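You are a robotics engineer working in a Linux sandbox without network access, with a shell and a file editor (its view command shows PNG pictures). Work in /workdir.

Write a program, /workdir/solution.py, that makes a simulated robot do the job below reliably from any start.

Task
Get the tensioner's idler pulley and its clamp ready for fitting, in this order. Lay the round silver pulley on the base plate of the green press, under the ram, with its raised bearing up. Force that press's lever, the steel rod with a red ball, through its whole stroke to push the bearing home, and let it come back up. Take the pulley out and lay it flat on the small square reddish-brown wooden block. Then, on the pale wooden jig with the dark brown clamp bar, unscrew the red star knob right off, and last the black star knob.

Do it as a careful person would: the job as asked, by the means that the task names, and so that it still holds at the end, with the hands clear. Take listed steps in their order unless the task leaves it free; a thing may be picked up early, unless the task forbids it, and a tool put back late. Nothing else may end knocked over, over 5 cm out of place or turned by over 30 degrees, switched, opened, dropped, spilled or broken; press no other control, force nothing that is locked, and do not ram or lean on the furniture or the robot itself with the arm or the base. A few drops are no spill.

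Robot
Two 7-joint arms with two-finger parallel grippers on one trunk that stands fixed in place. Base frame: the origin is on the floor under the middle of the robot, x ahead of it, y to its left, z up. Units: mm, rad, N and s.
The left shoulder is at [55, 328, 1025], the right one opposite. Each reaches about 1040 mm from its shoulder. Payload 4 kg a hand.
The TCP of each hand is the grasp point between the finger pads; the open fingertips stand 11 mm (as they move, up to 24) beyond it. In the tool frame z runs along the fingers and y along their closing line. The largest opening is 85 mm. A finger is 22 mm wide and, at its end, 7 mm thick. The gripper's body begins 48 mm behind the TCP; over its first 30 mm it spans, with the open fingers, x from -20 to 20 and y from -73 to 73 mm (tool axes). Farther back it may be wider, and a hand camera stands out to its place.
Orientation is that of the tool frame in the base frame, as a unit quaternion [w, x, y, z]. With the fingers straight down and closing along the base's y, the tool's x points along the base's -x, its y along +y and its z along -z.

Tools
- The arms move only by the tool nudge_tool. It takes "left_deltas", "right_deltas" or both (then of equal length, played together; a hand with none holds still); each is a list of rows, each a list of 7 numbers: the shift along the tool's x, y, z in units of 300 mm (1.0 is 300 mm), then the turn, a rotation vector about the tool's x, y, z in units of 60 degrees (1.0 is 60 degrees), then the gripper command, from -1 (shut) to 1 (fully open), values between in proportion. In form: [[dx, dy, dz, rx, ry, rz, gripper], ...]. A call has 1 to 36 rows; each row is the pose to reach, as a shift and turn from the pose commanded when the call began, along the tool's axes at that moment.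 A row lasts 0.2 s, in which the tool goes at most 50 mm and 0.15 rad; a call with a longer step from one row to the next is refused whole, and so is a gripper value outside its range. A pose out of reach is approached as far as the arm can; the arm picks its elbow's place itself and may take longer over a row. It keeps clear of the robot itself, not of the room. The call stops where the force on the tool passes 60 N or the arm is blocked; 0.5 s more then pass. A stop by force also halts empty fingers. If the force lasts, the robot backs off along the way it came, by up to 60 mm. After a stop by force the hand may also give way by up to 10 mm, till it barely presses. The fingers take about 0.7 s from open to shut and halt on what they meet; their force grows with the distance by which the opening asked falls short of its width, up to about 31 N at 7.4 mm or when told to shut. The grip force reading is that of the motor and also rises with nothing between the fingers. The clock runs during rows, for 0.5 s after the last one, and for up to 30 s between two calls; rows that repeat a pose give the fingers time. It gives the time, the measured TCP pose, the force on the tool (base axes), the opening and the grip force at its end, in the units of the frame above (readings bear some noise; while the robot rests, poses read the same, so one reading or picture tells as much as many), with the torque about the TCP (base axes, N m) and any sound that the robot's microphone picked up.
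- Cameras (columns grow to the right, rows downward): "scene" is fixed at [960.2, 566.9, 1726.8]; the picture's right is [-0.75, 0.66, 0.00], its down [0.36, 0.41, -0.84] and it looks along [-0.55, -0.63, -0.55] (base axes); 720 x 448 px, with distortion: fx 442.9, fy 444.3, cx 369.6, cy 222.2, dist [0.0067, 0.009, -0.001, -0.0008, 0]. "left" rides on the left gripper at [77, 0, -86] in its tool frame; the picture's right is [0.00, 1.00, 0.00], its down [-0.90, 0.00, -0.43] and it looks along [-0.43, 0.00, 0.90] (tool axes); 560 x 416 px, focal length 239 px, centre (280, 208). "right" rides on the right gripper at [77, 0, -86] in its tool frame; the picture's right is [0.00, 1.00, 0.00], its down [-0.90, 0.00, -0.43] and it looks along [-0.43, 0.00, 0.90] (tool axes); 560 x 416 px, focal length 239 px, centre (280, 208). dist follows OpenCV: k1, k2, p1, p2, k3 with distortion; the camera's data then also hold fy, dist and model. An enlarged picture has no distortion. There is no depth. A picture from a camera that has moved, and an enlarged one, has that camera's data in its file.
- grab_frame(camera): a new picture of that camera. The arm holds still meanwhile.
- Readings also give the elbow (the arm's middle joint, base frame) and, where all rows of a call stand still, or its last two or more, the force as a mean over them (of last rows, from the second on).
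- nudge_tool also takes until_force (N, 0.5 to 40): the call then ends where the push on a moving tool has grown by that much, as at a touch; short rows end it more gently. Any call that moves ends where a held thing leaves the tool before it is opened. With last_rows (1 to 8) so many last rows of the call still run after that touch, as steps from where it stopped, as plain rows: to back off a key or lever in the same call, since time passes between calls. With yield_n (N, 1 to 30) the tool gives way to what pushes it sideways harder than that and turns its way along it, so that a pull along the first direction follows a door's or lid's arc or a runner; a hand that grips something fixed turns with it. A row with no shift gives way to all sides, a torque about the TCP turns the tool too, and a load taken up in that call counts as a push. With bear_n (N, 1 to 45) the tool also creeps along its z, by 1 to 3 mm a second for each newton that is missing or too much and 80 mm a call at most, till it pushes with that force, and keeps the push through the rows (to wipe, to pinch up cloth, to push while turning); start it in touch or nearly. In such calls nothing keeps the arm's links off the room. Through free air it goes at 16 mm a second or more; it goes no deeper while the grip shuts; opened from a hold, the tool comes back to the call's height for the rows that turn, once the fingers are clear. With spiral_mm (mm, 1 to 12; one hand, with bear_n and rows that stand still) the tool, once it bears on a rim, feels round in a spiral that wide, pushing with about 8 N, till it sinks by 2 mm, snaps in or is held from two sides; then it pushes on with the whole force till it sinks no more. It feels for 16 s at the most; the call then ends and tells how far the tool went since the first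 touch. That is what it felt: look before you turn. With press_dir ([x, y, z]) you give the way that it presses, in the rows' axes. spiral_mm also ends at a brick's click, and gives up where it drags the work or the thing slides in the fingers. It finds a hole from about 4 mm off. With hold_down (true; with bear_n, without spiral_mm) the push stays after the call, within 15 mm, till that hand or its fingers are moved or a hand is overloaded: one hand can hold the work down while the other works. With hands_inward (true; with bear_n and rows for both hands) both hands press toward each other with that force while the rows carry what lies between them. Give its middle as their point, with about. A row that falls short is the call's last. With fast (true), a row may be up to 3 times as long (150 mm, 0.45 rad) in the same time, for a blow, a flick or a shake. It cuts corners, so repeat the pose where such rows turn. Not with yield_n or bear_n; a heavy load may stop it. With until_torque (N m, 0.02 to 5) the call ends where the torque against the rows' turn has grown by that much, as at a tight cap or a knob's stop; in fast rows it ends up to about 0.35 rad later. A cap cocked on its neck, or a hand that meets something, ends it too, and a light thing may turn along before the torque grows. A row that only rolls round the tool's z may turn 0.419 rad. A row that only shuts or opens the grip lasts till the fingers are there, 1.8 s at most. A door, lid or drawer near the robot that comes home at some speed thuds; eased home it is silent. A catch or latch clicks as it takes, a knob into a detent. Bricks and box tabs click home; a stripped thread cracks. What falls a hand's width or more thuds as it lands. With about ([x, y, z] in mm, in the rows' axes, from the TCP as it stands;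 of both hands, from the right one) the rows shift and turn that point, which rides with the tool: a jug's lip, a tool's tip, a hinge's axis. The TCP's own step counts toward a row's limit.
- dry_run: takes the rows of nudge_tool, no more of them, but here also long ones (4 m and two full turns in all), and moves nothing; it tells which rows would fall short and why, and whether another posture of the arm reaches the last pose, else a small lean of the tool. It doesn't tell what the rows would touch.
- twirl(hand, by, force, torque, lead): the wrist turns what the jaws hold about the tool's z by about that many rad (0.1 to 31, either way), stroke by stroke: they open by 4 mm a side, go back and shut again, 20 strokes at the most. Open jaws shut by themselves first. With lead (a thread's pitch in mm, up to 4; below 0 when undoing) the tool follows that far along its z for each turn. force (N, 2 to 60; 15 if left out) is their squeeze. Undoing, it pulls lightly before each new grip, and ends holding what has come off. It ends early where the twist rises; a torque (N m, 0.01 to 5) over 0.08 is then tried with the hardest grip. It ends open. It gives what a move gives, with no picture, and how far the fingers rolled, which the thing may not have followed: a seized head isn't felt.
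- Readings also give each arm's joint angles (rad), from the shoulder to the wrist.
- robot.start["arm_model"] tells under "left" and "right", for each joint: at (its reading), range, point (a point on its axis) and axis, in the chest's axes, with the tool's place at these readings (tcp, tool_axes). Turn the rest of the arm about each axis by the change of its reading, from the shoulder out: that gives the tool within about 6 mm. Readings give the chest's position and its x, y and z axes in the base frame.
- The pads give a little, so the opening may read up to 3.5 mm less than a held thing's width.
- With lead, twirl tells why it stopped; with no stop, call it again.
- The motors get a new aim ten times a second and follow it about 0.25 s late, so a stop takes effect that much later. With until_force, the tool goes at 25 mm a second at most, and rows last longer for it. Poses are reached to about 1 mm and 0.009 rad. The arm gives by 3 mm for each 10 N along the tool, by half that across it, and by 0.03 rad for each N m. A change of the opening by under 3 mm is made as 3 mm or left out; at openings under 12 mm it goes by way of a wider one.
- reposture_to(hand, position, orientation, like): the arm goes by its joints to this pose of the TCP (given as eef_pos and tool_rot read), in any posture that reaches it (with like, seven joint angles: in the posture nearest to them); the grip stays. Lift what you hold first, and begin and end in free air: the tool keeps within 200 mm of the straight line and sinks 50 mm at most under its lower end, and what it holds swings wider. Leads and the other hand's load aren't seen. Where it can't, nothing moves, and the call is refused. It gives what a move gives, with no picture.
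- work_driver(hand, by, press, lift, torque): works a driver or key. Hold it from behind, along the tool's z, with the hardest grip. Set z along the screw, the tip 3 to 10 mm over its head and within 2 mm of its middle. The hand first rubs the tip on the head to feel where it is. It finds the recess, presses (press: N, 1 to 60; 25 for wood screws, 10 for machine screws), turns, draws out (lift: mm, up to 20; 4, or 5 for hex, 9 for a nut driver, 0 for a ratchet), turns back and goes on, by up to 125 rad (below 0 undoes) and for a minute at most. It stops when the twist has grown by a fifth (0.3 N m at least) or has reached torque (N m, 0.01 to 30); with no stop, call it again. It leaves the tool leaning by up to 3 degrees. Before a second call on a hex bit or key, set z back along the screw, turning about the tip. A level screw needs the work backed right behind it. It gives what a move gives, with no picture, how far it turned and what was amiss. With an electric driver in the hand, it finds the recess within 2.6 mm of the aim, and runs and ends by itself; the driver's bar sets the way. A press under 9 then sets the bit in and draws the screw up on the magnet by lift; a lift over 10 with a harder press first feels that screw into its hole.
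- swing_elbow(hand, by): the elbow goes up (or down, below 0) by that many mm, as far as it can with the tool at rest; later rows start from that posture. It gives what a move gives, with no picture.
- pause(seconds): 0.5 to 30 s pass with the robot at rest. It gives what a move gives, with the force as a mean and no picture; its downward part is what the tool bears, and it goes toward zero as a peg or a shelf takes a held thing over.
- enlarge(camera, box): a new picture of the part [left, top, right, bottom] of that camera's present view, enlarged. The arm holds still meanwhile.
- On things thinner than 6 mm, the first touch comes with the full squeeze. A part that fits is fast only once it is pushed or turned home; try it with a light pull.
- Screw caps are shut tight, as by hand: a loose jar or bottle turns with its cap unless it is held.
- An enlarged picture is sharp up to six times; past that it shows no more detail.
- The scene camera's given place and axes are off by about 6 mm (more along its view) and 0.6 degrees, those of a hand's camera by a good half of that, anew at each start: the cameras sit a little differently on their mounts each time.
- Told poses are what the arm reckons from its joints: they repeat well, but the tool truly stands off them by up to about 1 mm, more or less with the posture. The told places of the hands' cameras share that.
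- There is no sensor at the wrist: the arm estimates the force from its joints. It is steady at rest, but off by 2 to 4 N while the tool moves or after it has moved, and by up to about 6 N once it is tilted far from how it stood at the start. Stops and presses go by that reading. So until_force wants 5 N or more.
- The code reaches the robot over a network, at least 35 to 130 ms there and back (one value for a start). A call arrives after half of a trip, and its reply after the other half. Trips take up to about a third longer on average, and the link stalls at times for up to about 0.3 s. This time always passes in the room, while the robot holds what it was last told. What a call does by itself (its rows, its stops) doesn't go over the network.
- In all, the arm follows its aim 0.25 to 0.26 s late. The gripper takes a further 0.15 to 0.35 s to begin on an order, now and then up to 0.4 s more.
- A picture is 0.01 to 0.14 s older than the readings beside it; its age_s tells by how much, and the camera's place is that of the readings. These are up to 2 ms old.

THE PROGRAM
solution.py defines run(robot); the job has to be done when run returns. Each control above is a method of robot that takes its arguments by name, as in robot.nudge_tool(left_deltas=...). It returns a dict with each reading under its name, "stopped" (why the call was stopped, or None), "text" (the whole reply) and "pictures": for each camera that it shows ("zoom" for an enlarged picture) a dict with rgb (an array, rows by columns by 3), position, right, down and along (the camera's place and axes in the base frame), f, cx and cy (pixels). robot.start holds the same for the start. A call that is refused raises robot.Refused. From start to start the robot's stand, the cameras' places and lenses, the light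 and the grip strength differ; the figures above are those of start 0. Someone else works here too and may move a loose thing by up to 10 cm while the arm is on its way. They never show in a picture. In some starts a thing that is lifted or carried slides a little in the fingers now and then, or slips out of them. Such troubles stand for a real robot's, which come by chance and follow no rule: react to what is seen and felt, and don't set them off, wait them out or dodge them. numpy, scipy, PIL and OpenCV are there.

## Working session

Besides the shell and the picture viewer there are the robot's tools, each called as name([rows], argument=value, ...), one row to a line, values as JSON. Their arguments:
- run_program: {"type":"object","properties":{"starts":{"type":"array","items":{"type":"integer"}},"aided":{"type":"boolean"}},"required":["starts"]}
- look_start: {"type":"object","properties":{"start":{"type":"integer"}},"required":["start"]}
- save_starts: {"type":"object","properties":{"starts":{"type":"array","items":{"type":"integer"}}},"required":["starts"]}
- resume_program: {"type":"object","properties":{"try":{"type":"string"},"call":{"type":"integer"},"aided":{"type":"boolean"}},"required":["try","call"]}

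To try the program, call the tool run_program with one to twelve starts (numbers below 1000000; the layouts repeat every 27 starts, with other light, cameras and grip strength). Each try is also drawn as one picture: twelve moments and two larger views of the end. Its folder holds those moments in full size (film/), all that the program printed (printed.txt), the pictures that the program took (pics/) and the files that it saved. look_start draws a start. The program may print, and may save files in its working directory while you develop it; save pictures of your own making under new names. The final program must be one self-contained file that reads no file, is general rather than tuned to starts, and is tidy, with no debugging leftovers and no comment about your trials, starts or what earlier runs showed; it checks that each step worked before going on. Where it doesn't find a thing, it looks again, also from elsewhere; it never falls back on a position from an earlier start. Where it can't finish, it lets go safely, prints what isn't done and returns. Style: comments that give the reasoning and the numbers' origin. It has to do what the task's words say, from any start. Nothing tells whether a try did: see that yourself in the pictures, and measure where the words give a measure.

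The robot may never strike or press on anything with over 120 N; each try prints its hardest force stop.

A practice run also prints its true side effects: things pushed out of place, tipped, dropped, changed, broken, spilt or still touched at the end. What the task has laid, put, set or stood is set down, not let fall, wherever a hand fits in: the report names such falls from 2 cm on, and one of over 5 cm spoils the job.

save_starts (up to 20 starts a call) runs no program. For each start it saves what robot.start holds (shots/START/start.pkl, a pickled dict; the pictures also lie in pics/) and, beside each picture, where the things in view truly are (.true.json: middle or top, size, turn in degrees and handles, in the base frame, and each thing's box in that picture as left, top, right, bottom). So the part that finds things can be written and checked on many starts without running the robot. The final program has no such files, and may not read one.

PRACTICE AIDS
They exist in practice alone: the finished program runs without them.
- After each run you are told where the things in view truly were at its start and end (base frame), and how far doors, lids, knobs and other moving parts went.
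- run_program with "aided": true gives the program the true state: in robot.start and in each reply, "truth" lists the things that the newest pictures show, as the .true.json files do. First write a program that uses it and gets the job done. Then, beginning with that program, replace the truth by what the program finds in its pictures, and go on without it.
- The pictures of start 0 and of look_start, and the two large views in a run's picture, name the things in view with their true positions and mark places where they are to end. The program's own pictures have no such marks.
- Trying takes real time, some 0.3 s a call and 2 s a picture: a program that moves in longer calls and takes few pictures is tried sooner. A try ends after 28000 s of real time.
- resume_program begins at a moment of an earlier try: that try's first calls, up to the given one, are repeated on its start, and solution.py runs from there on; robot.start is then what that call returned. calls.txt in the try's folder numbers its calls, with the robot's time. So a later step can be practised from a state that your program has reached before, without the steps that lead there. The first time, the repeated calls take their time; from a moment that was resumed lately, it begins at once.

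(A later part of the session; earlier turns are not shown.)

```bash
cd /workdir && ls && wc -l src/*.py dev/*.py && cat src/a_core.py
```

```text
dev
log.txt
pics
runs
shots
solution.py
src
start0
tab.py
tab.txt
tab2.py
   397 src/a_core.py
   353 src/b_view.py
   357 src/c_job.py
   347 dev/a_core_old.py
    38 dev/b_truth.py
    79 dev/b_view_old.py
    72 dev/base.py
   357 dev/c_job_old.py
    13 dev/cam.py
    25 dev/colstat.py
    41 dev/cs2.py
    24 dev/cs3.py
    14 dev/cs4.py
    21 dev/cs5.py
    45 dev/data.py
    39 dev/dims.py
    20 dev/e1.py
    41 dev/e2.py
    35 dev/e3.py
    28 dev/e4.py
    31 dev/e5.py
    35 dev/e6.py
    60 dev/e7.py
    29 dev/e8.py
    28 dev/e9.py
     7 dev/f3.py
    57 dev/f4.py
    49 dev/fing2.py
    45 dev/fingers.py
    19 dev/kin0.py
     9 dev/kin1.py
    14 dev/kin2.py
     8 dev/mont.py
    18 dev/ov.py
     9 dev/showmaps.py
    15 dev/t1.py
     9 dev/t2.py
    16 dev/t3.py
    10 dev/t4.py
    14 dev/t5.py
    22 dev/t6.py
    20 dev/t7.py
     6 dev/t7s.py
    16 dev/t8.py
    31 dev/t_kin.py
    13 dev/vm.py
  2936 total
"""Press the idler pulley's bearing home, lay the pulley on its block, and take the jig's star knobs off.

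The left hand carries the pulley by its rim, the right hand pulls the lever, and for each knob one hand holds
the jig down while the other unscrews. Things are found by fitting their known shapes to the pictures.
Units are mm and N; azimuths, dips and yaws are in degrees, turns in rad. Places are in the robot's base frame.
"""
from collections import namedtuple
from itertools import product

import cv2
import numpy as np
from scipy.spatial.transform import Rotation

UP = np.array([0.0, 0.0, 1.0])
BENCH = 900.0  # the height of the bench's top


class Trouble(Exception):
    """A step did not go as planned."""


class Dropped(Trouble):
    """What the hand carried has slipped out of it."""


class OutOfReach(Trouble):
    """The arm fell short of a pose without touching anything."""


# ---------------------------------------------------------------- geometry

def turn(vector):
    return cv2.Rodrigues(np.asarray(vector, float))[0]


def turn_of(matrix):
    return Rotation.from_matrix(matrix).as_rotvec()


def heading(azimuth):
    a = np.radians(azimuth)
    return np.array([np.cos(a), np.sin(a), 0.0])


def azimuth_of(vector):
    return float(np.degrees(np.arctan2(vector[1], vector[0])))


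def slant(azimuth, dip):
    """Tool axes for fingers that point along an azimuth and dip below level, with the camera on top."""
    ahead, d = heading(azimuth), np.radians(dip)
    z = ahead * np.cos(d) - UP * np.sin(d)
    x = ahead * np.sin(d) + UP * np.cos(d)
    return np.column_stack([x, np.cross(z, x), z])


def facing(axes):
    """The azimuth of a slanted tool; its closing line gives that even with the fingers straight down."""
    return azimuth_of(axes[:, 1]) + 90


def apart(a, b):
    """Distance seen from above."""
    return float(np.hypot(a[0] - b[0], a[1] - b[1]))


def trace(way, spacing=4.0):
    """Poses close together along straight legs through the poses of a way; a radian counts as 250 mm."""
    places, axes = [way[0][0][None]], [way[0][1][None]]
    for (p0, r0), (p1, r1) in zip(way, way[1:]):
        w = turn_of(r0.T @ r1)
        count = int(max(np.linalg.norm(p1 - p0), 250 * np.linalg.norm(w)) / spacing) + 1
        share = np.arange(1, count + 1)[:, None] / count
        places.append(p0 + (p1 - p0) * share)
        axes.append(r0 @ Rotation.from_rotvec(w * share).as_matrix())
    return np.concatenate(places), np.concatenate(axes)


# ---------------------------------------------------------------- the things on the bench

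# A part is an upright prism with rounded corners, in its thing's own frame. The sizes are the things' own,
# as measured in the hand cameras' pictures. Parts with a colour are looked for; all parts are kept clear of.
Part = namedtuple("Part", "x y z corner colour")


def disc(radius, z, colour=None, x=0.0):
    return Part((x - radius, x + radius), (-radius, radius), z, radius, colour)


PULLEY_RADIUS, PULLEY_THICK, BEARING_RISE = 40.0, 22.0, 10.0
PLATE_TOP, BLOCK_TOP, JIG_TOP, BAR_TOP, STUD_TOP, KNOB_TOP = 40.0, 25.0, 18.0, 28.0, 40.0, 53.0
KNOB_RADIUS, KNOB_TALL, KNOB_AT = 17.5, 25.0, {"red": -45.0, "black": 45.0}
# The press's frame lies under the ram, with y toward its open side. The lever rests leaning back.
PIVOT, LEVER_LENGTH, LEVER_REST, BALL_RADIUS = np.array([-50.0, -35.0, 185.0]), 239.0, -17.5, 17.0

PRESS = [Part((-63.5, 63.5), (-148, 70), (0, PLATE_TOP), 8, "green"),
         Part((-30, 30), (-145, -80), (PLATE_TOP, 245), 6, "green"),
         Part((-35, 35), (-145, 28), (134, 245), 6, "green"),
         Part((-12, 12), (-12, 12), (100, 330), 0, None),
         Part((-65, -30), (-52, -18), (168, 202), 0, None)]
LEVER = [Part((-56, -44), (-75, -30), (200, 310), 5, None), Part((-67, -33), (-124, -65), (310, 430), 15, None)]
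VISE = [disc(73, (0, 16), "blue"),
        Part((-37, 37), (-55, 80), (10, 82), 0, "blue"),
        Part((-54, 54), (-60, -12), (78, 125), 0, "blue"),
        Part((-54, 54), (-160, -115), (36, 125), 0, "blue"),
        Part((-85, 85), (-195, -170), (35, 65), 0, None)]
PULLEY = [disc(PULLEY_RADIUS, (0, PULLEY_THICK), "steel"), disc(14, (PULLEY_THICK, PULLEY_THICK + BEARING_RISE))]
BLOCK = [Part((-35, 35), (-35, 35), (0, BLOCK_TOP), 0, "cherry")]
JIG = [Part((-80, 80), (-40, 40), (0, JIG_TOP), 0, None), Part((-59, 59), (-14, 14), (JIG_TOP, BAR_TOP), 0, "brown")]


def knob_parts(colour, x=0.0, foot=0.0):
    return [disc(9, (foot, foot + 12), colour, x), disc(KNOB_RADIUS, (foot + 12, foot + KNOB_TALL), colour, x)]


def jig_parts(knobs):
    """The jig with these knobs still on it, and bare studs for the others."""
    parts = list(JIG)
    for colour, x in KNOB_AT.items():
        parts += knob_parts(colour, x, BAR_TOP) if colour in knobs else [disc(4, (BAR_TOP, STUD_TOP), None, x)]
    return parts


class Thing:
    """Parts at a place: origin is the middle of the foot, yaw the turn about the vertical, tilt a level turn."""

    def __init__(self, parts, origin, yaw=0.0, tilt=(0.0, 0.0)):
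        self.parts, self.origin, self.yaw, self.tilt = parts, np.array(origin, float), float(yaw), np.array(tilt)
        self.axes = turn([*tilt, 0.0]) @ turn(np.radians(yaw) * UP)

    def off(self, other):
        """How far this is from another sight of the same thing, taken 60 mm out from its middle."""
        return float(np.linalg.norm(self.origin - other.origin) + 60 * np.linalg.norm(turn_of(self.axes.T @ other.axes)))

    def at(self, x, y, z):
        return self.origin + self.axes @ [x, y, z]

    def distance(self, points):
        """Signed distance from each point to the nearest part."""
        local = (points - self.origin) @ self.axes
        nearest = np.inf
        for part in self.parts:
            low, high = np.transpose([part.x, part.y, part.z])
            out = np.abs(local - (low + high) / 2) - (high - low) / 2
            a, b, up = out[..., 0] + part.corner, out[..., 1] + part.corner, out[..., 2]
            side = np.hypot(np.maximum(a, 0), np.maximum(b, 0)) + np.minimum(np.maximum(a, b), 0) - part.corner
            nearest = np.minimum(nearest, np.hypot(np.maximum(side, 0), np.maximum(up, 0))
                                 + np.minimum(np.maximum(side, up), 0))
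        return nearest


def lever_pose(press, angle):
    """The ball's place with the lever pulled by an angle, and tool axes that hold it from the side and roll along."""
    swing = press.axes @ turn([-np.radians(angle + LEVER_REST), 0, 0])
    return press.at(*PIVOT) + swing @ (LEVER_LENGTH * UP), swing @ slant(0, 0)


def lever_angle(press, place):
    local = (place - press.at(*PIVOT)) @ press.axes
    return float(np.degrees(np.arctan2(local[1], local[2]))) - LEVER_REST


# ---------------------------------------------------------------- the arms

OPEN, SHUT = 85.0, 0.0


def fingertip(opening):
    """How far the tips stand beyond the TCP: 11 mm open, 24 mm shut, on the arc of their linkage."""
    return 24 - 13 * (opening / OPEN) ** 2


def hand_spheres(opening):
    """The hand and wrist as spheres (x, y, z, radius) in the tool frame."""
    tip, pad, shut = fingertip(opening), opening / 2, 1 - opening / OPEN
    joint = np.array([pad + 23, tip - 50])
    knuckle = np.array([62 - 7 * shut, -87 + 24 * shut])
    finger = [(8, pad + 3.5, tip - 3.5, 3.5), (0, pad + 3.5, tip - 3.5, 3.5), (7.5, pad + 3.5, tip - 13, 3.5),
              (7, pad + 5, tip - 23, 4), (6, pad + 10, tip - 36, 7), (5, *joint, 9),
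              (5, *(joint + knuckle) / 2, 9), (5, *knuckle, 9), (12, pad / 2 + 10, -52, 8), (0, 20, -72, 22)]
    spheres = {(sx * x, sy * y, z, r) for x, y, z, r in finger for sx in (-1, 1) for sy in (-1, 1)}
    spheres |= {(0, 0, -115, 40)} | {(0, 0, z, 47) for z in range(-160, -341, -30)}
    camera = {(77, 0, -86, 20), (55, 0, -115, 16), (55, 25, -170, 28), (55, -25, -170, 28)}
    connector = {(-47, y, z, 19) for y in (-5, 5) for z in (-106, -125)}
    return np.array(sorted(spheres | camera | connector), float)


def clearance(things, places, axes, spheres):
    """For each tool pose, the least room between the spheres and the bench or any of the things."""
    points = np.einsum("kij,nj->kni", np.reshape(axes, (-1, 3, 3)), spheres[:, :3]) + np.reshape(places, (-1, 1, 3))
    room = points[..., 2] - BENCH
    for thing in things:
        room = np.minimum(room, thing.distance(points))
    return (room - spheres[:, 3]).min(axis=1)


class Joints:
    """One arm's kinematics, from the model that the robot gives at its start."""

    def __init__(self, model, chest, side):
        self.side, self.home = side, np.array(model["at"])
        self.low, self.high = np.transpose(model["range"])
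        self.points, self.tcp = np.array(model["point"]) + chest, np.array(model["tcp"]) + chest
        self.axes = np.array(model["axis"]) / np.linalg.norm(model["axis"], axis=1, keepdims=True)
        self.tool = Rotation.from_matrix(np.transpose(model["tool_axes"])).as_matrix()

    def forward(self, angles):
        rotation, shift, points, axes = np.eye(3), np.zeros(3), [], []
        for point, axis, change in zip(self.points, self.axes, angles - self.home):
            points.append(rotation @ point + shift)
            axes.append(rotation @ axis)
            step = turn(axis * change)
            shift, rotation = shift + rotation @ (point - step @ point), rotation @ step
        return rotation @ self.tcp + shift, rotation @ self.tool, np.array(points), np.array(axes)

    def solve(self, place, tool, angles):
        """Damped least squares from the given angles, the third of which stays; None if it doesn't get there."""
        for _ in range(30):
            p, r, points, axes = self.forward(angles)
            error = np.r_[(place - p) / 300, cv2.Rodrigues(tool @ r.T)[0].ravel()]
            if np.linalg.norm(error) < 2e-3:
                return angles
            jacobian = np.vstack([np.cross(axes, p - points).T / 300, axes.T]) * [1, 1, 0, 1, 1, 1, 1]
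            step = jacobian.T @ np.linalg.solve(jacobian @ jacobian.T + 1e-3 * np.eye(6), error)
            angles = np.clip(angles + step * min(1, 0.4 / np.abs(step).max()), self.low, self.high)
        return None

    def spare(self, angles):
        """How far, in rad, the most hard-pressed joint is from its limit."""
        return float(np.minimum(angles - self.low, self.high - angles).min())

    def posture(self, place, tool):
        """Joint angles for a pose with the elbow up or a little out, and no joint at its limit; or None."""
        wrist = place - 310 * tool[:, 2] - self.points[1]
        best = None
        for elbow, bend, roll in product((0.0, -0.7), (0.8, -0.6), (0.8, -0.8)):
            seed = np.array([-self.side * np.arctan2(wrist[1], wrist[0]), 0.6, elbow, 1.5, 0.0, bend, roll])
            angles = self.solve(place, tool, seed)
            if angles is not None and self.spare(angles) > (0.1 if best is None else self.spare(best) + 0.05):
                best = angles
            if best is not None and self.spare(best) > 0.35:
                break
        return best


class Arm:
    """One arm. Every reply holds the readings of both, so they share the latest one through the job."""

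    def __init__(self, job, name, side):
        self.job, self.name, self.side = job, name, side
        start = job.robot.start
        self.joints = Joints(start["arm_model"][name], np.array(start["chest position"]), side)
        self.order = OPEN  # the opening that every row asks for
        self.load = None  # what the hand carries, as spheres in the tool frame
        self.mount, self.mount_quality = np.zeros(6), 0.0

    def read(self, key):
        return np.array(self.job.reading[f"{self.name}_{key}"], float)

    @property
    def place(self):
        return self.read("eef_pos")

    @property
    def axes(self):
        w, x, y, z = self.read("tool_rot")
        return Rotation.from_quat([x, y, z, w]).as_matrix()

    @property
    def gap(self):
        return float(np.clip(self.read("finger_gap"), SHUT, OPEN))

    def spheres(self):
        hand = hand_spheres(self.gap)
        return hand if self.load is None else np.vstack([hand, self.load])

    def distance(self, points):
        """Distance from points to the hand and wrist, taken as a rod 60 mm thick in radius."""
        local = (points - self.place) @ self.axes
        return np.linalg.norm(local - np.clip(local, [0, 0, -340], [0, 0, -35]), axis=-1) - 60

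    def call(self, control, **arguments):
        self.job.reading = getattr(self.job.robot, control)(**arguments)
        stopped = self.job.reading["stopped"]
        if self.load is not None and (self.gap < 10 or "left the tool" in (stopped or "")):
            self.load = None
            raise Dropped(f"something slipped out of the {self.name} hand")
        return stopped

    def play(self, poses, base=None, **options):
        """One row for each pose. Rows count from the commanded pose: base, or in free air the measured one."""
        for first in range(0, len(poses), 36):
            p0, r0 = base or (self.place, self.axes)
            rows = [[*((p - p0) @ r0 / 300), *(turn_of(r0.T @ r) / (np.pi / 3)), 2 * self.order / OPEN - 1]
                    for p, r in poses[first:first + 36]]
            stopped = self.call("nudge_tool", **{f"{self.name}_deltas": np.array(rows).tolist()}, **options)
            if stopped:
                return stopped
            base = poses[first:first + 36][-1]
        return None

    def grip(self, opening):
        self.order = opening
        if opening != SHUT:
            self.load = None
        self.play([(self.place, self.axes)])

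    def miss(self, place, axes):
        return max(np.linalg.norm(self.place - place), 150 * np.linalg.norm(turn_of(self.axes.T @ axes)))

    def feel(self, place, force=10, step=4.0):
        """Go straight to a place, slowly; True if a touch ended the move."""
        places, axes = trace([(self.place, self.axes), (place, self.axes)], step)
        return bool(self.play(list(zip(places[1:], axes[1:])), until_force=force))

    def lower(self, place):
        """Go down to a touch, at a place or up to 8 mm under it; False if nothing is there.

        The force reading wavers by 4 N, so a stop well above the place only counts once it repeats.
        """
        last = np.inf
        for _ in range(5):
            if not self.feel(place - 8 * UP, 6, 3.0):
                return False
            if self.place[2] < place[2] + 2 or self.place[2] > last - 1:
                break
            last = self.place[2]
        return True

    def roll_to(self, wrist):
        """Roll about the fingers till the last joint reads this again, which may be the long way round."""
        for _ in range(2):
            angle = np.clip(self.side * (wrist - self.read("joint angles")[6]), -3, 3)
            shares = np.linspace(0, 1, int(abs(angle) / 0.25) + 2)[1:]
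            if abs(angle) > 0.2:
                self.play([(self.place, self.axes @ turn(share * angle * UP)) for share in shares])

    def follow(self, way):
        """Go through the poses of a way: 40 mm a second near things, up to 160 in the open."""
        places, axes = trace([(self.place, self.axes), *way], 2.0)
        room = clearance(self.job.obstacles(self), places, axes, self.spheres())
        poses, k = [], 0
        while k < len(places) - 1:
            k = min(k + int(np.clip(4 + room[k:k + 20].min() / 4, 4, 16)), len(places) - 1)
            poses.append((places[k], axes[k]))
        stopped = self.play(poses)
        for _ in range(2):
            if not stopped and 3 < self.miss(*way[-1]) < 35:
                stopped = self.play(way[-1:] * 2)
        if stopped:
            raise Trouble(f"the {self.name} arm was stopped: {stopped}")
        if self.miss(*way[-1]) > 5:
            raise OutOfReach(f"the {self.name} arm fell short of where it was sent")

    def route(self, place, axes):
        """The cheapest way to a pose that keeps off the things: straight, or round by one or two corners."""
        start, goal, spheres, things = (self.place, self.axes), (place, axes), self.spheres(), self.job.obstacles(self)
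        ends = [clearance(things, *pose, spheres)[0] for pose in (start, goal)]
        margin = 15 if self.load is None else 8

        def clear(way):
            # Near its ends a way needs no more room than the ends themselves have.
            places, turns = trace([start, *way], 10.0)
            needed = np.minimum(ends[0] + np.linalg.norm(places - start[0], axis=1) / 8,
                                ends[1] + np.linalg.norm(places - place, axis=1) / 8)
            return np.all(clearance(things, places, turns, spheres) > np.minimum(needed - 2, margin))

        def cost(way):
            # A load is carried low, so that it falls only a little if it slips.
            corners = np.array([start[0], *(p for p, _ in way)])
            height = corners[:, 2].max() - max(start[0][2], place[2])
            return np.linalg.norm(np.diff(corners, axis=0), axis=1).sum() + (0 if self.load is None else 8 * height)

        def escapes(p, r):
            return [(p - heading(facing(r)) * b + UP * h, r) for b in (0, 40, 90, 160) for h in (0, 20, 40, 90, 180)]

        for way in sorted(([a, b, goal] for a in escapes(*start) for b in escapes(*goal)), key=cost):
            if clear(way):
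                return way
        raise Trouble(f"the {self.name} hand has no free way")

    def go(self, place, axes):
        if self.miss(place, axes) > 1.5:
            self.follow(self.route(place, axes))

    def reposture(self, place, axes):
        """Go by the joints to an elbow-up posture. The tool may stray, so both ends must be high above the work."""
        like = self.joints.posture(place, axes)
        if like is None:
            raise OutOfReach(f"the {self.name} arm cannot reach that far")
        x, y, z, w = Rotation.from_matrix(axes).as_quat().tolist()
        try:
            self.call("reposture_to", hand=self.name, position=place.tolist(), orientation=[w, x, y, z],
                      like=like.tolist())
        except self.job.robot.Refused:
            pass  # it knows no way by the joints; the straight way below may still do
        self.go(place, axes)
```

```bash
cd /workdir && cat src/b_view.py
```

```text
# ---------------------------------------------------------------- pictures

# Every picture is scaled so that the bench's wood has this colour; that takes out light and colour cast.
WOOD = np.array([200.0, 172.0, 136.0], np.float32)


def chroma(rgb):
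    """Red less green and green less blue, in per cent of the pixel's sum, and its brightness."""
    r, g, b = np.moveaxis(rgb, -1, 0)
    total = r + g + b + 15
    return 100 * (r - g) / total, 100 * (g - b) / total, total / 3


def ramp(value, no, yes):
    return np.clip((value - no) / (yes - no), 0, 1)


def colour_maps(rgb):
    """For each material, how much each pixel looks like it, from 0 to 1.

    Each ramp lies halfway between the material and its neighbours. As (red, yellow, light) these are:
    wood (6, 7, 170), green paint (-7, 12, 70), blue paint (-9, -8, 55), steel (1, 1, 190), red plastic
    (40, 4, 100), black plastic (4, 3, 45), the bar (16, 9, 70) and the block (15, 12, 140).
    Glare pales a colour but keeps its hue, so `warm` is the hue's lead over that of wood.
    Shade deepens a colour as it darkens it, which `glow` cancels: it is 25 on the bar and 34 on the block.
    """
    red, yellow, light = chroma(rgb)
    warm, glow = red - 0.8 * yellow, red + 0.13 * light
    scarlet = ramp(red - 2.2 * yellow, 1, 8) * ramp(red, 6, 12)
    return {
        "wood": ramp(np.abs(warm), 5, 3) * ramp(yellow, 1.5, 3.5) * ramp(light, 60, 90),
        "green": ramp(warm, -3, -8) * ramp(yellow, 0, 4),
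        "blue": ramp(red + yellow, 0, -7),
        "steel": ramp(red + yellow + 0.025 * light, 14, 10) * ramp(red, -4, -2) * ramp(light, 60, 100),
        "red": scarlet,
        "black": ramp(light, 120, 80) * ramp(np.abs(warm - 1), 7, 3),
        "brown": ramp(warm + 0.03 * light, 6.5, 9) * ramp(yellow, 2, 5) * ramp(light, 135, 110) * (1 - scarlet),
        "cherry": ramp(red + 0.2 * yellow + 0.04 * light, 14.7, 17.7) * ramp(glow, 25, 29) * (1 - scarlet),
    }


def corners(part):
    """Points whose convex hull is the part. A box's upright corners and its edges are rounded alike."""
    (x0, x1), (y0, y1), r = part.x, part.y, part.corner
    angles = np.radians(np.arange(7.5, 360, 15)) if r else np.radians([45, 135, 225, 315])
    c, s = np.cos(angles), np.sin(angles)
    middle = np.column_stack([np.where(c > 0, x1 - r, x0 + r), np.where(s > 0, y1 - r, y0 + r)])
    rounded = r if r < min(x1 - x0, y1 - y0) / 4 else 0
    rings = []
    for a in np.radians([0, 45, 90] if rounded else [0]):
        inset, drop = rounded * (1 - np.cos(a)), rounded * (1 - np.sin(a))
        for z in (part.z[0] + drop, part.z[1] - drop):
            rings.append(np.column_stack([middle + (r - inset) * np.column_stack([c, s]), np.full(len(c), z)]))
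    return np.concatenate(rings)


def ring(radius, height, count):
    return np.array([radius * heading(360 * k / count) + height * UP for k in range(count)])


def pixels(image, uv):
    """The image's values at any array of pixel places; zero outside the picture."""
    flat = uv.astype(np.float32).reshape(-1, uv.shape[-2], 2)
    values = [cv2.remap(image, flat[k:k + 30000], None, cv2.INTER_LINEAR) for k in range(0, len(flat), 30000)]
    return np.concatenate(values).reshape(uv.shape[:-1] + image.shape[2:])


def climb(score, start, step, halvings):
    """Pattern search for the highest score; score takes a row of values for each candidate."""
    best, step = np.array(start, float), np.array(step, float)
    moves = np.array(list(product((0, -1, 1), repeat=len(best))))
    for _ in range(halvings + 1):
        for _ in range(12):
            scores = score(best + moves * step)
            best = best + moves[np.argmax(scores)] * step
            if np.argmax(scores) == 0:
                break
        step = step / 2
    return best, float(np.max(scores))


class View:
    """A picture with its camera, its colour maps, and a mask of the pixels that no hand hides."""

    def __init__(self, picture):
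        self.eye = np.array(picture["position"], float)
        self.axes = np.column_stack([picture["right"], picture["down"], picture["along"]])
        self.focal = np.array([picture["f"], picture.get("fy") or picture["f"]], float)
        self.centre = np.array([picture["cx"], picture["cy"]], float) - 0.5
        rgb = cv2.GaussianBlur(picture["rgb"].astype(np.float32), (0, 0), 0.7)
        red, yellow, light = chroma(rgb)
        wood = (red > 1.5) & (red < 11) & (yellow > 3) & (yellow < 15) & (light > 90) & (rgb[..., 0] < 250)
        if wood.mean() > 0.03:
            wood &= light >= np.median(light[wood])
            rgb = rgb * (WOOD / np.median(rgb[wood], axis=0))
        self.rgb = rgb.astype(np.float32)
        self.maps = colour_maps(self.rgb)
        red, yellow, light = chroma(self.rgb)
        self.tones = np.dstack([np.sqrt(light) / 1.5, red / 4, yellow / 4]).astype(np.float32)
        self.free = np.ones(rgb.shape[:2], np.float32)

    def project(self, points):
        local = (points - self.eye) @ self.axes
        return self.centre + self.focal * local[..., :2] / np.maximum(local[..., 2:], 5.0)

    def depth(self, points):
        return (points - self.eye) @ self.axes[:, 2]

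    def hit(self, pixel, height):
        """Where the ray through a pixel meets a level plane."""
        ray = self.axes @ np.r_[(pixel - self.centre) / self.focal, 1.0]
        return self.eye + ray * (height - self.eye[2]) / min(ray[2], -1e-3)

    def mean(self, image, points):
        """The image's mean over the points in the last axis but one, leaving out the hidden ones."""
        uv = self.project(points)
        free = pixels(self.free, uv)
        return (pixels(image, uv) * free).sum(axis=-1) / np.maximum(free.sum(axis=-1), 0.5 * free.shape[-1])

    def fill(self, image, points, value, origin=(0, 0), zoom=1):
        """Paint the outline of a convex body."""
        uv = np.clip((self.project(points) - origin + 0.5) * zoom - 0.5, -20000, 20000)
        cv2.fillConvexPoly(image, cv2.convexHull(np.round(uv * 16).astype(np.int32)), value, shift=4)

    def hide_own_hand(self, place, axes, opening):
        """The pads, their links and the palm, each as a convex body drawn about 2 mm too large."""
        tip, pad = fingertip(opening), opening / 2
        bodies = [[(12, y, z) for y in (pad - 1, pad + 9) for z in (tip - 1, tip - 40)],
                  [(10, pad + 16, tip - 16), (20, pad + 3, tip - 45), (18, pad + 30, tip - 50), (20, 12 + pad / 4, -62),
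                   (12, 72, -85)],
                  [(19, 0, -51.5), (19, 15, -51.5), (19, 28, -58), (28, 36, -72), (28, 0, -72)]]
        for body, side in product(bodies, (-1, 1)):
            points = np.concatenate([np.multiply(body, [x, side, 1]) for x in (-1, 1)])
            self.fill(self.free, place + points @ axes.T, 0)

    def hide_spheres(self, place, axes, spheres, margin):
        """One convex body round these spheres of a tool's frame, unless it reaches behind the camera."""
        cube = np.array(list(product((-0.8, 0.8), repeat=3)))
        points = place + (spheres[:, None, :3] + (spheres[:, None, 3:] + margin) * cube).reshape(-1, 3) @ axes.T
        if self.depth(points).min() > 10:
            self.fill(self.free, points, 0)


# ---------------------------------------------------------------- the hand cameras' mounts

# The outline that the open hand shows its own camera: straight pieces in the tool frame, with the
# background on their right. They run round a pad's tip and along the palm's ridge.
HAND_OUTLINE = [((11, 49.0, 2), (11, 49.0, 7.5), 4), ((11, 48.3, 8.5), (11, 44, 8.5), 6),
                ((8, 41.5, 9), (-7, 41.5, 9), 10), ((-11, 43.0, 4), (-11, 43.0, -22), 14),
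                ((18.5, 13.3, -54), (18.5, 13.3, -52.7), 4), ((18.5, 12.5, -52), (18.5, 8, -52), 10)]


def mount_error(view, place, axes):
    """How the camera sits off its told place (shift, turn; tool axes), and the share of the outline that agrees.

    The mounts are off by up to 8 mm, while the open fingers clear the pulley by only 2.5 mm a side.
    """
    pieces = [(np.linspace(*piece) * [1, side, 1], side) for piece in HAND_OUTLINE for side in (-1, 1)]
    points = place + np.concatenate([p for p, _ in pieces]) @ axes.T
    along = np.concatenate([[side * (p[1] - p[0])] * len(p) for p, side in pieces]) @ axes.T
    tangents = view.project(points + along / 100) - view.project(points)
    normals = tangents[:, ::-1] * [-1, 1] / np.linalg.norm(tangents, axis=1, keepdims=True)
    light = np.sqrt(view.rgb[..., 0])

    def seen(error):
        return view.project(view.eye + (points - view.eye - axes @ error[:3]) @ turn(axes @ error[3:]))

    def rise(uv, step):
        return np.maximum(pixels(light, uv + step) - pixels(light, uv - step), 0)

    # First the shift alone, to the millimetre; then all six values by least squares on the nearest edges.
    shifts = np.array(list(product(range(-12, 13), range(-8, 9), range(-12, 13))))
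    scores = np.minimum(rise(view.project(points - (shifts @ axes.T)[:, None]), 3 * normals), 4).sum(axis=1)
    error = np.r_[shifts[np.argmax(scores)], 0.0, 0.0, 0.0]
    usual = np.repeat([3.0, 0.005], 3)
    for reach in (4, 3, 2, 2):
        uv, offsets = seen(error), np.linspace(-reach, reach, 8 * reach + 1)
        edges = rise(uv[:, None] + offsets[:, None] * normals[:, None], normals[:, None])
        peaks = np.maximum(edges - 0.6 * edges.max(axis=1, keepdims=True), 0)
        misses, found = peaks @ offsets / (peaks.sum(axis=1) + 1e-9), edges.max(axis=1) > 1.2
        slopes = np.column_stack([((seen(error + d) - uv) * normals).sum(axis=1) * 100 for d in np.diag(usual) / 100])
        weighted = slopes.T * 3 * found / (1 + (3 * misses / reach) ** 2)
        error = error + usual * np.linalg.solve(weighted @ slopes + np.eye(6), weighted @ misses - error / usual)
    return error, float(np.mean(found & (np.abs(misses) < 0.8)))


# ---------------------------------------------------------------- finding things

class Outline:
    """A thing's coloured parts against the colours in the patch of a picture round where it is expected."""

    def __init__(self, view, near, reach):
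        self.view = view
        self.parts = sorted((part for part in near.parts if part.colour), key=lambda part: part.z)
        self.hulls = [corners(part) for part in self.parts]
        points = near.origin + np.concatenate(self.hulls) @ near.axes.T
        uv, margin = view.project(points), 8 + reach * view.focal[0] / max(view.depth(points).mean(), 50)
        size = np.array(view.free.shape[::-1])
        self.low = np.clip(uv.min(axis=0) - margin, 0, size - 8).astype(int)
        high = np.clip(uv.max(axis=0) + margin, self.low + 8, size).astype(int)
        self.zoom = int(np.clip(360 // (high - self.low).max(), 1, 4))

        def crop(image):
            return cv2.resize(image[self.low[1]:high[1], self.low[0]:high[0]], None, fx=self.zoom, fy=self.zoom)

        self.free, self.maps = crop(view.free), [crop(view.maps[part.colour]) for part in self.parts]
        self.gains = [(2 * likeness - 1) * self.free for likeness in self.maps]

    def paint(self, thing):
        """Each part's pixels get its number; the cameras look down, so higher parts cover lower ones."""
        labels = np.zeros(self.free.shape, np.uint8)
        for k, hull in enumerate(self.hulls, 1):
            self.view.fill(labels, thing.origin + hull @ thing.axes.T, k, self.low, self.zoom)
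        return labels

    def score(self, thing):
        labels = self.paint(thing)
        return sum(gain[labels == k].sum() for k, gain in enumerate(self.gains, 1))

    def quality(self, thing):
        """The share of right pixels in the worst colour, less the share of the main colour just outside the thing.

        It is 0 if under 40 per cent of the lowest part is in view.
        """
        labels, lowest = self.paint(thing), thing.origin + self.hulls[0] @ thing.axes.T
        whole = cv2.contourArea(cv2.convexHull(self.view.project(lowest).astype(np.float32))) * self.zoom ** 2
        if self.view.depth(lowest).min() < 20 or self.free[labels > 0].sum() < 0.4 * whole:
            return 0.0
        tally = {}
        for k, (part, likeness) in enumerate(zip(self.parts, self.maps), 1):
            seen = self.free[labels == k]
            tally[part.colour] = tally.get(part.colour, 0) + np.array([likeness[labels == k] @ seen, seen.sum()])
        outside = cv2.distanceTransform((labels == 0).astype(np.uint8), cv2.DIST_L2, 3) / self.zoom
        band = self.free * ((outside > 3) & (outside < 7))
        spill = (self.maps[0] * band).sum() / max(band.sum(), 1)
        return float(min(right / count if count > 20 else 0.6 for right, count in tally.values()) - spill)


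def fit_outline(view, guess, step):
    """Slide and turn a thing till its parts cover their colours best, to a quarter millimetre: (thing, quality)."""
    outline = Outline(view, guess, 4 * step)

    def placed(x, y, yaw):
        return Thing(guess.parts, [x, y, guess.origin[2]], yaw)

    # A turn's step moves the thing's far corners as far as a shift's step does.
    steps = [step, step, np.degrees(step / np.abs(np.concatenate(outline.hulls)[:, :2]).max())]
    best, _ = climb(lambda rows: [outline.score(placed(*row)) for row in rows],
                    [*guess.origin[:2], guess.yaw], steps, int(np.log2(step)) + 2)
    return placed(*best), outline.quality(placed(*best))


def find_outline(view, parts, centre, radius, yaws, level=BENCH):
    """The best fit of a thing to any patch of its main colour within a radius of a centre: (thing, quality)."""
    main = min((part for part in parts if part.colour), key=lambda part: part.z)
    body = np.concatenate([corners(part) for part in parts if part.colour == main.colour])
    middle = (body.min(axis=0) + body.max(axis=0)) / 2
    mask = (view.maps[main.colour] * view.free > 0.5).astype(np.uint8)
    _, _, stats, centroids = cv2.connectedComponentsWithStats(cv2.morphologyEx(mask, cv2.MORPH_OPEN, np.ones((3, 3))))
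    fits = [(None, 0.0)]
    for area, centroid in zip(stats[1:, cv2.CC_STAT_AREA], centroids[1:]):
        place = view.hit(centroid, level + middle[2])
        expected = cv2.contourArea(cv2.convexHull(view.project(place + body - middle).astype(np.float32)))
        if apart(place, centre) < radius and 0.15 < area / max(expected, 1) < 3:
            guesses = [Thing(parts, place - turn(np.radians(yaw) * UP) @ middle, yaw) for yaw in yaws]
            guesses.sort(key=Outline(view, guesses[0], np.ptp(body[:, :2])).score, reverse=True)
            fits += [fit_outline(view, guess, 8.0) for guess in guesses[:3]]
    return max(fits, key=lambda fit: fit[1])


# The pulley's upper flange shows a lip 44 mm in radius; its bearing has a dark seal 10 mm in radius.
LIP = ring(44.2, PULLEY_THICK - 1.2, 48)
FACE = np.concatenate([ring(radius, PULLEY_THICK, 10) for radius in (23, 30, 37)])


def pulley_marks(view, poses, width):
    """For rows of (x, y, z, tilt x, tilt y): how plain, 0 to 1, the lip, the face, a flush and a raised seal are.

    The steel mirrors the room, so the lip is any change of tone across it, taken over twice the width in pixels.
    """
    axes = Rotation.from_rotvec(np.column_stack([poses[:, 3:], np.zeros(len(poses))])).as_matrix()

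    def at(points):
        return poses[:, None, :3] + points @ axes.transpose(0, 2, 1)

    def seal(height):
        dark, bright = (view.mean(view.tones[..., 0], at(ring(radius, height, 16))) for radius in (10.3, 17))
        return np.clip((bright - dark) / 3, 0, 1)

    uv = view.project(at(LIP))
    tangents = np.roll(uv, 1, axis=1) - np.roll(uv, -1, axis=1)
    across = width * tangents[..., ::-1] * [-1, 1] / (np.linalg.norm(tangents, axis=-1, keepdims=True) + 1e-9)
    step = np.linalg.norm(pixels(view.tones, uv + across) - pixels(view.tones, uv - across), axis=-1)
    free = pixels(view.free, uv + across) * pixels(view.free, uv - across)
    lip = (free * step / (step + 1)).sum(axis=1) / np.maximum(free.sum(axis=1), 0.4 * len(LIP))
    return lip, view.mean(view.maps["steel"], at(FACE)), seal(PULLEY_THICK), seal(PULLEY_THICK + BEARING_RISE)


def fit_pulley(view, poses, ways):
    """Refine the likeliest few of many poses, along the given ways in which they may change: (pose, quality)."""
    def score(rows, width):
        lip, face, flush, raised = pulley_marks(view, rows, width)
        return 2 * lip + np.minimum(face, 0.8) + np.maximum(flush, raised) / 2

    poses = poses[view.mean(view.maps["steel"], poses[:, None, :3] + FACE[:10]) > 0.3]
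    if not len(poses):
        return None, 0.0
    scale = view.focal[0] / np.median(view.depth(poses[:, :3]))
    scores, fits = score(poses, max(1.5, 3.5 * scale)), []
    for _ in range(6):
        pose = poses[np.argmax(scores)]
        scores[np.linalg.norm((poses - pose) * [1, 1, 1, 60, 60], axis=1) < 14] = 0
        for width, step in ((max(1.5, 2 * scale), 2.0), (1.2, 1.0)):
            change, _ = climb(lambda rows: score(pose + rows @ ways, width), np.zeros(len(ways)), step, 2)
            pose = pose + change @ ways
        lip, face, flush, raised = np.ravel(pulley_marks(view, pose[None], 1.2))
        fits.append((pose, lip if face > 0.5 and max(flush, raised) > 0.25 else 0.0))
    return max(fits, key=lambda fit: fit[1])


def find_pulley(view, centre, radius):
    """The pulley flat on the bench, the block or the plate, or else leaning from the bench on something; or None.

    A lip that fits scores over 0.55; one that only touches the true lip here and there, under 0.4.
    """
    span = np.arange(-radius, radius + 1, 5.0)
    places = np.array([(centre[0] + x, centre[1] + y) for x in span for y in span if np.hypot(x, y) <= radius])

    def grid(stands):
        return np.concatenate([np.column_stack([places, np.tile(stand, (len(places), 1))]) for stand in stands])

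    pose, quality = fit_pulley(view, grid([(BENCH + top, 0, 0) for top in (0, BLOCK_TOP, PLATE_TOP)]), np.eye(5)[:2])
    if quality < 0.52:
        stands = [(BENCH + PULLEY_RADIUS * np.sin(tilt), *(tilt * heading(azimuth)[:2]))
                  for tilt in np.radians([15, 28, 41, 54]) for azimuth in range(0, 360, 20)]
        leaning, better = fit_pulley(view, grid(stands), np.diag([1, 1, 1, 1 / 30, 1 / 30]))
        if better > quality + 0.08:
            pose, quality = leaning, better
    return Thing(PULLEY, pose[:3], tilt=pose[3:]) if quality > 0.45 else None


def bearing_home(view, pulley):
    """Seen aslant, a seal that stands 10 mm proud shows about 7 mm beyond the pulley's middle."""
    _, _, flush, raised = np.ravel(pulley_marks(view, np.r_[pulley.origin, pulley.tilt][None], 1.2))
    return flush > raised + 0.15


def lever_up(view, press):
    """Whether the red ball fills the place where it rests; 3 degrees of pull take it off there."""
    ball, _ = lever_pose(press, 0)
    return view.mean(view.maps["red"], ball + ring(0.55 * BALL_RADIUS, 0, 24) @ view.axes.T) > 0.6
```

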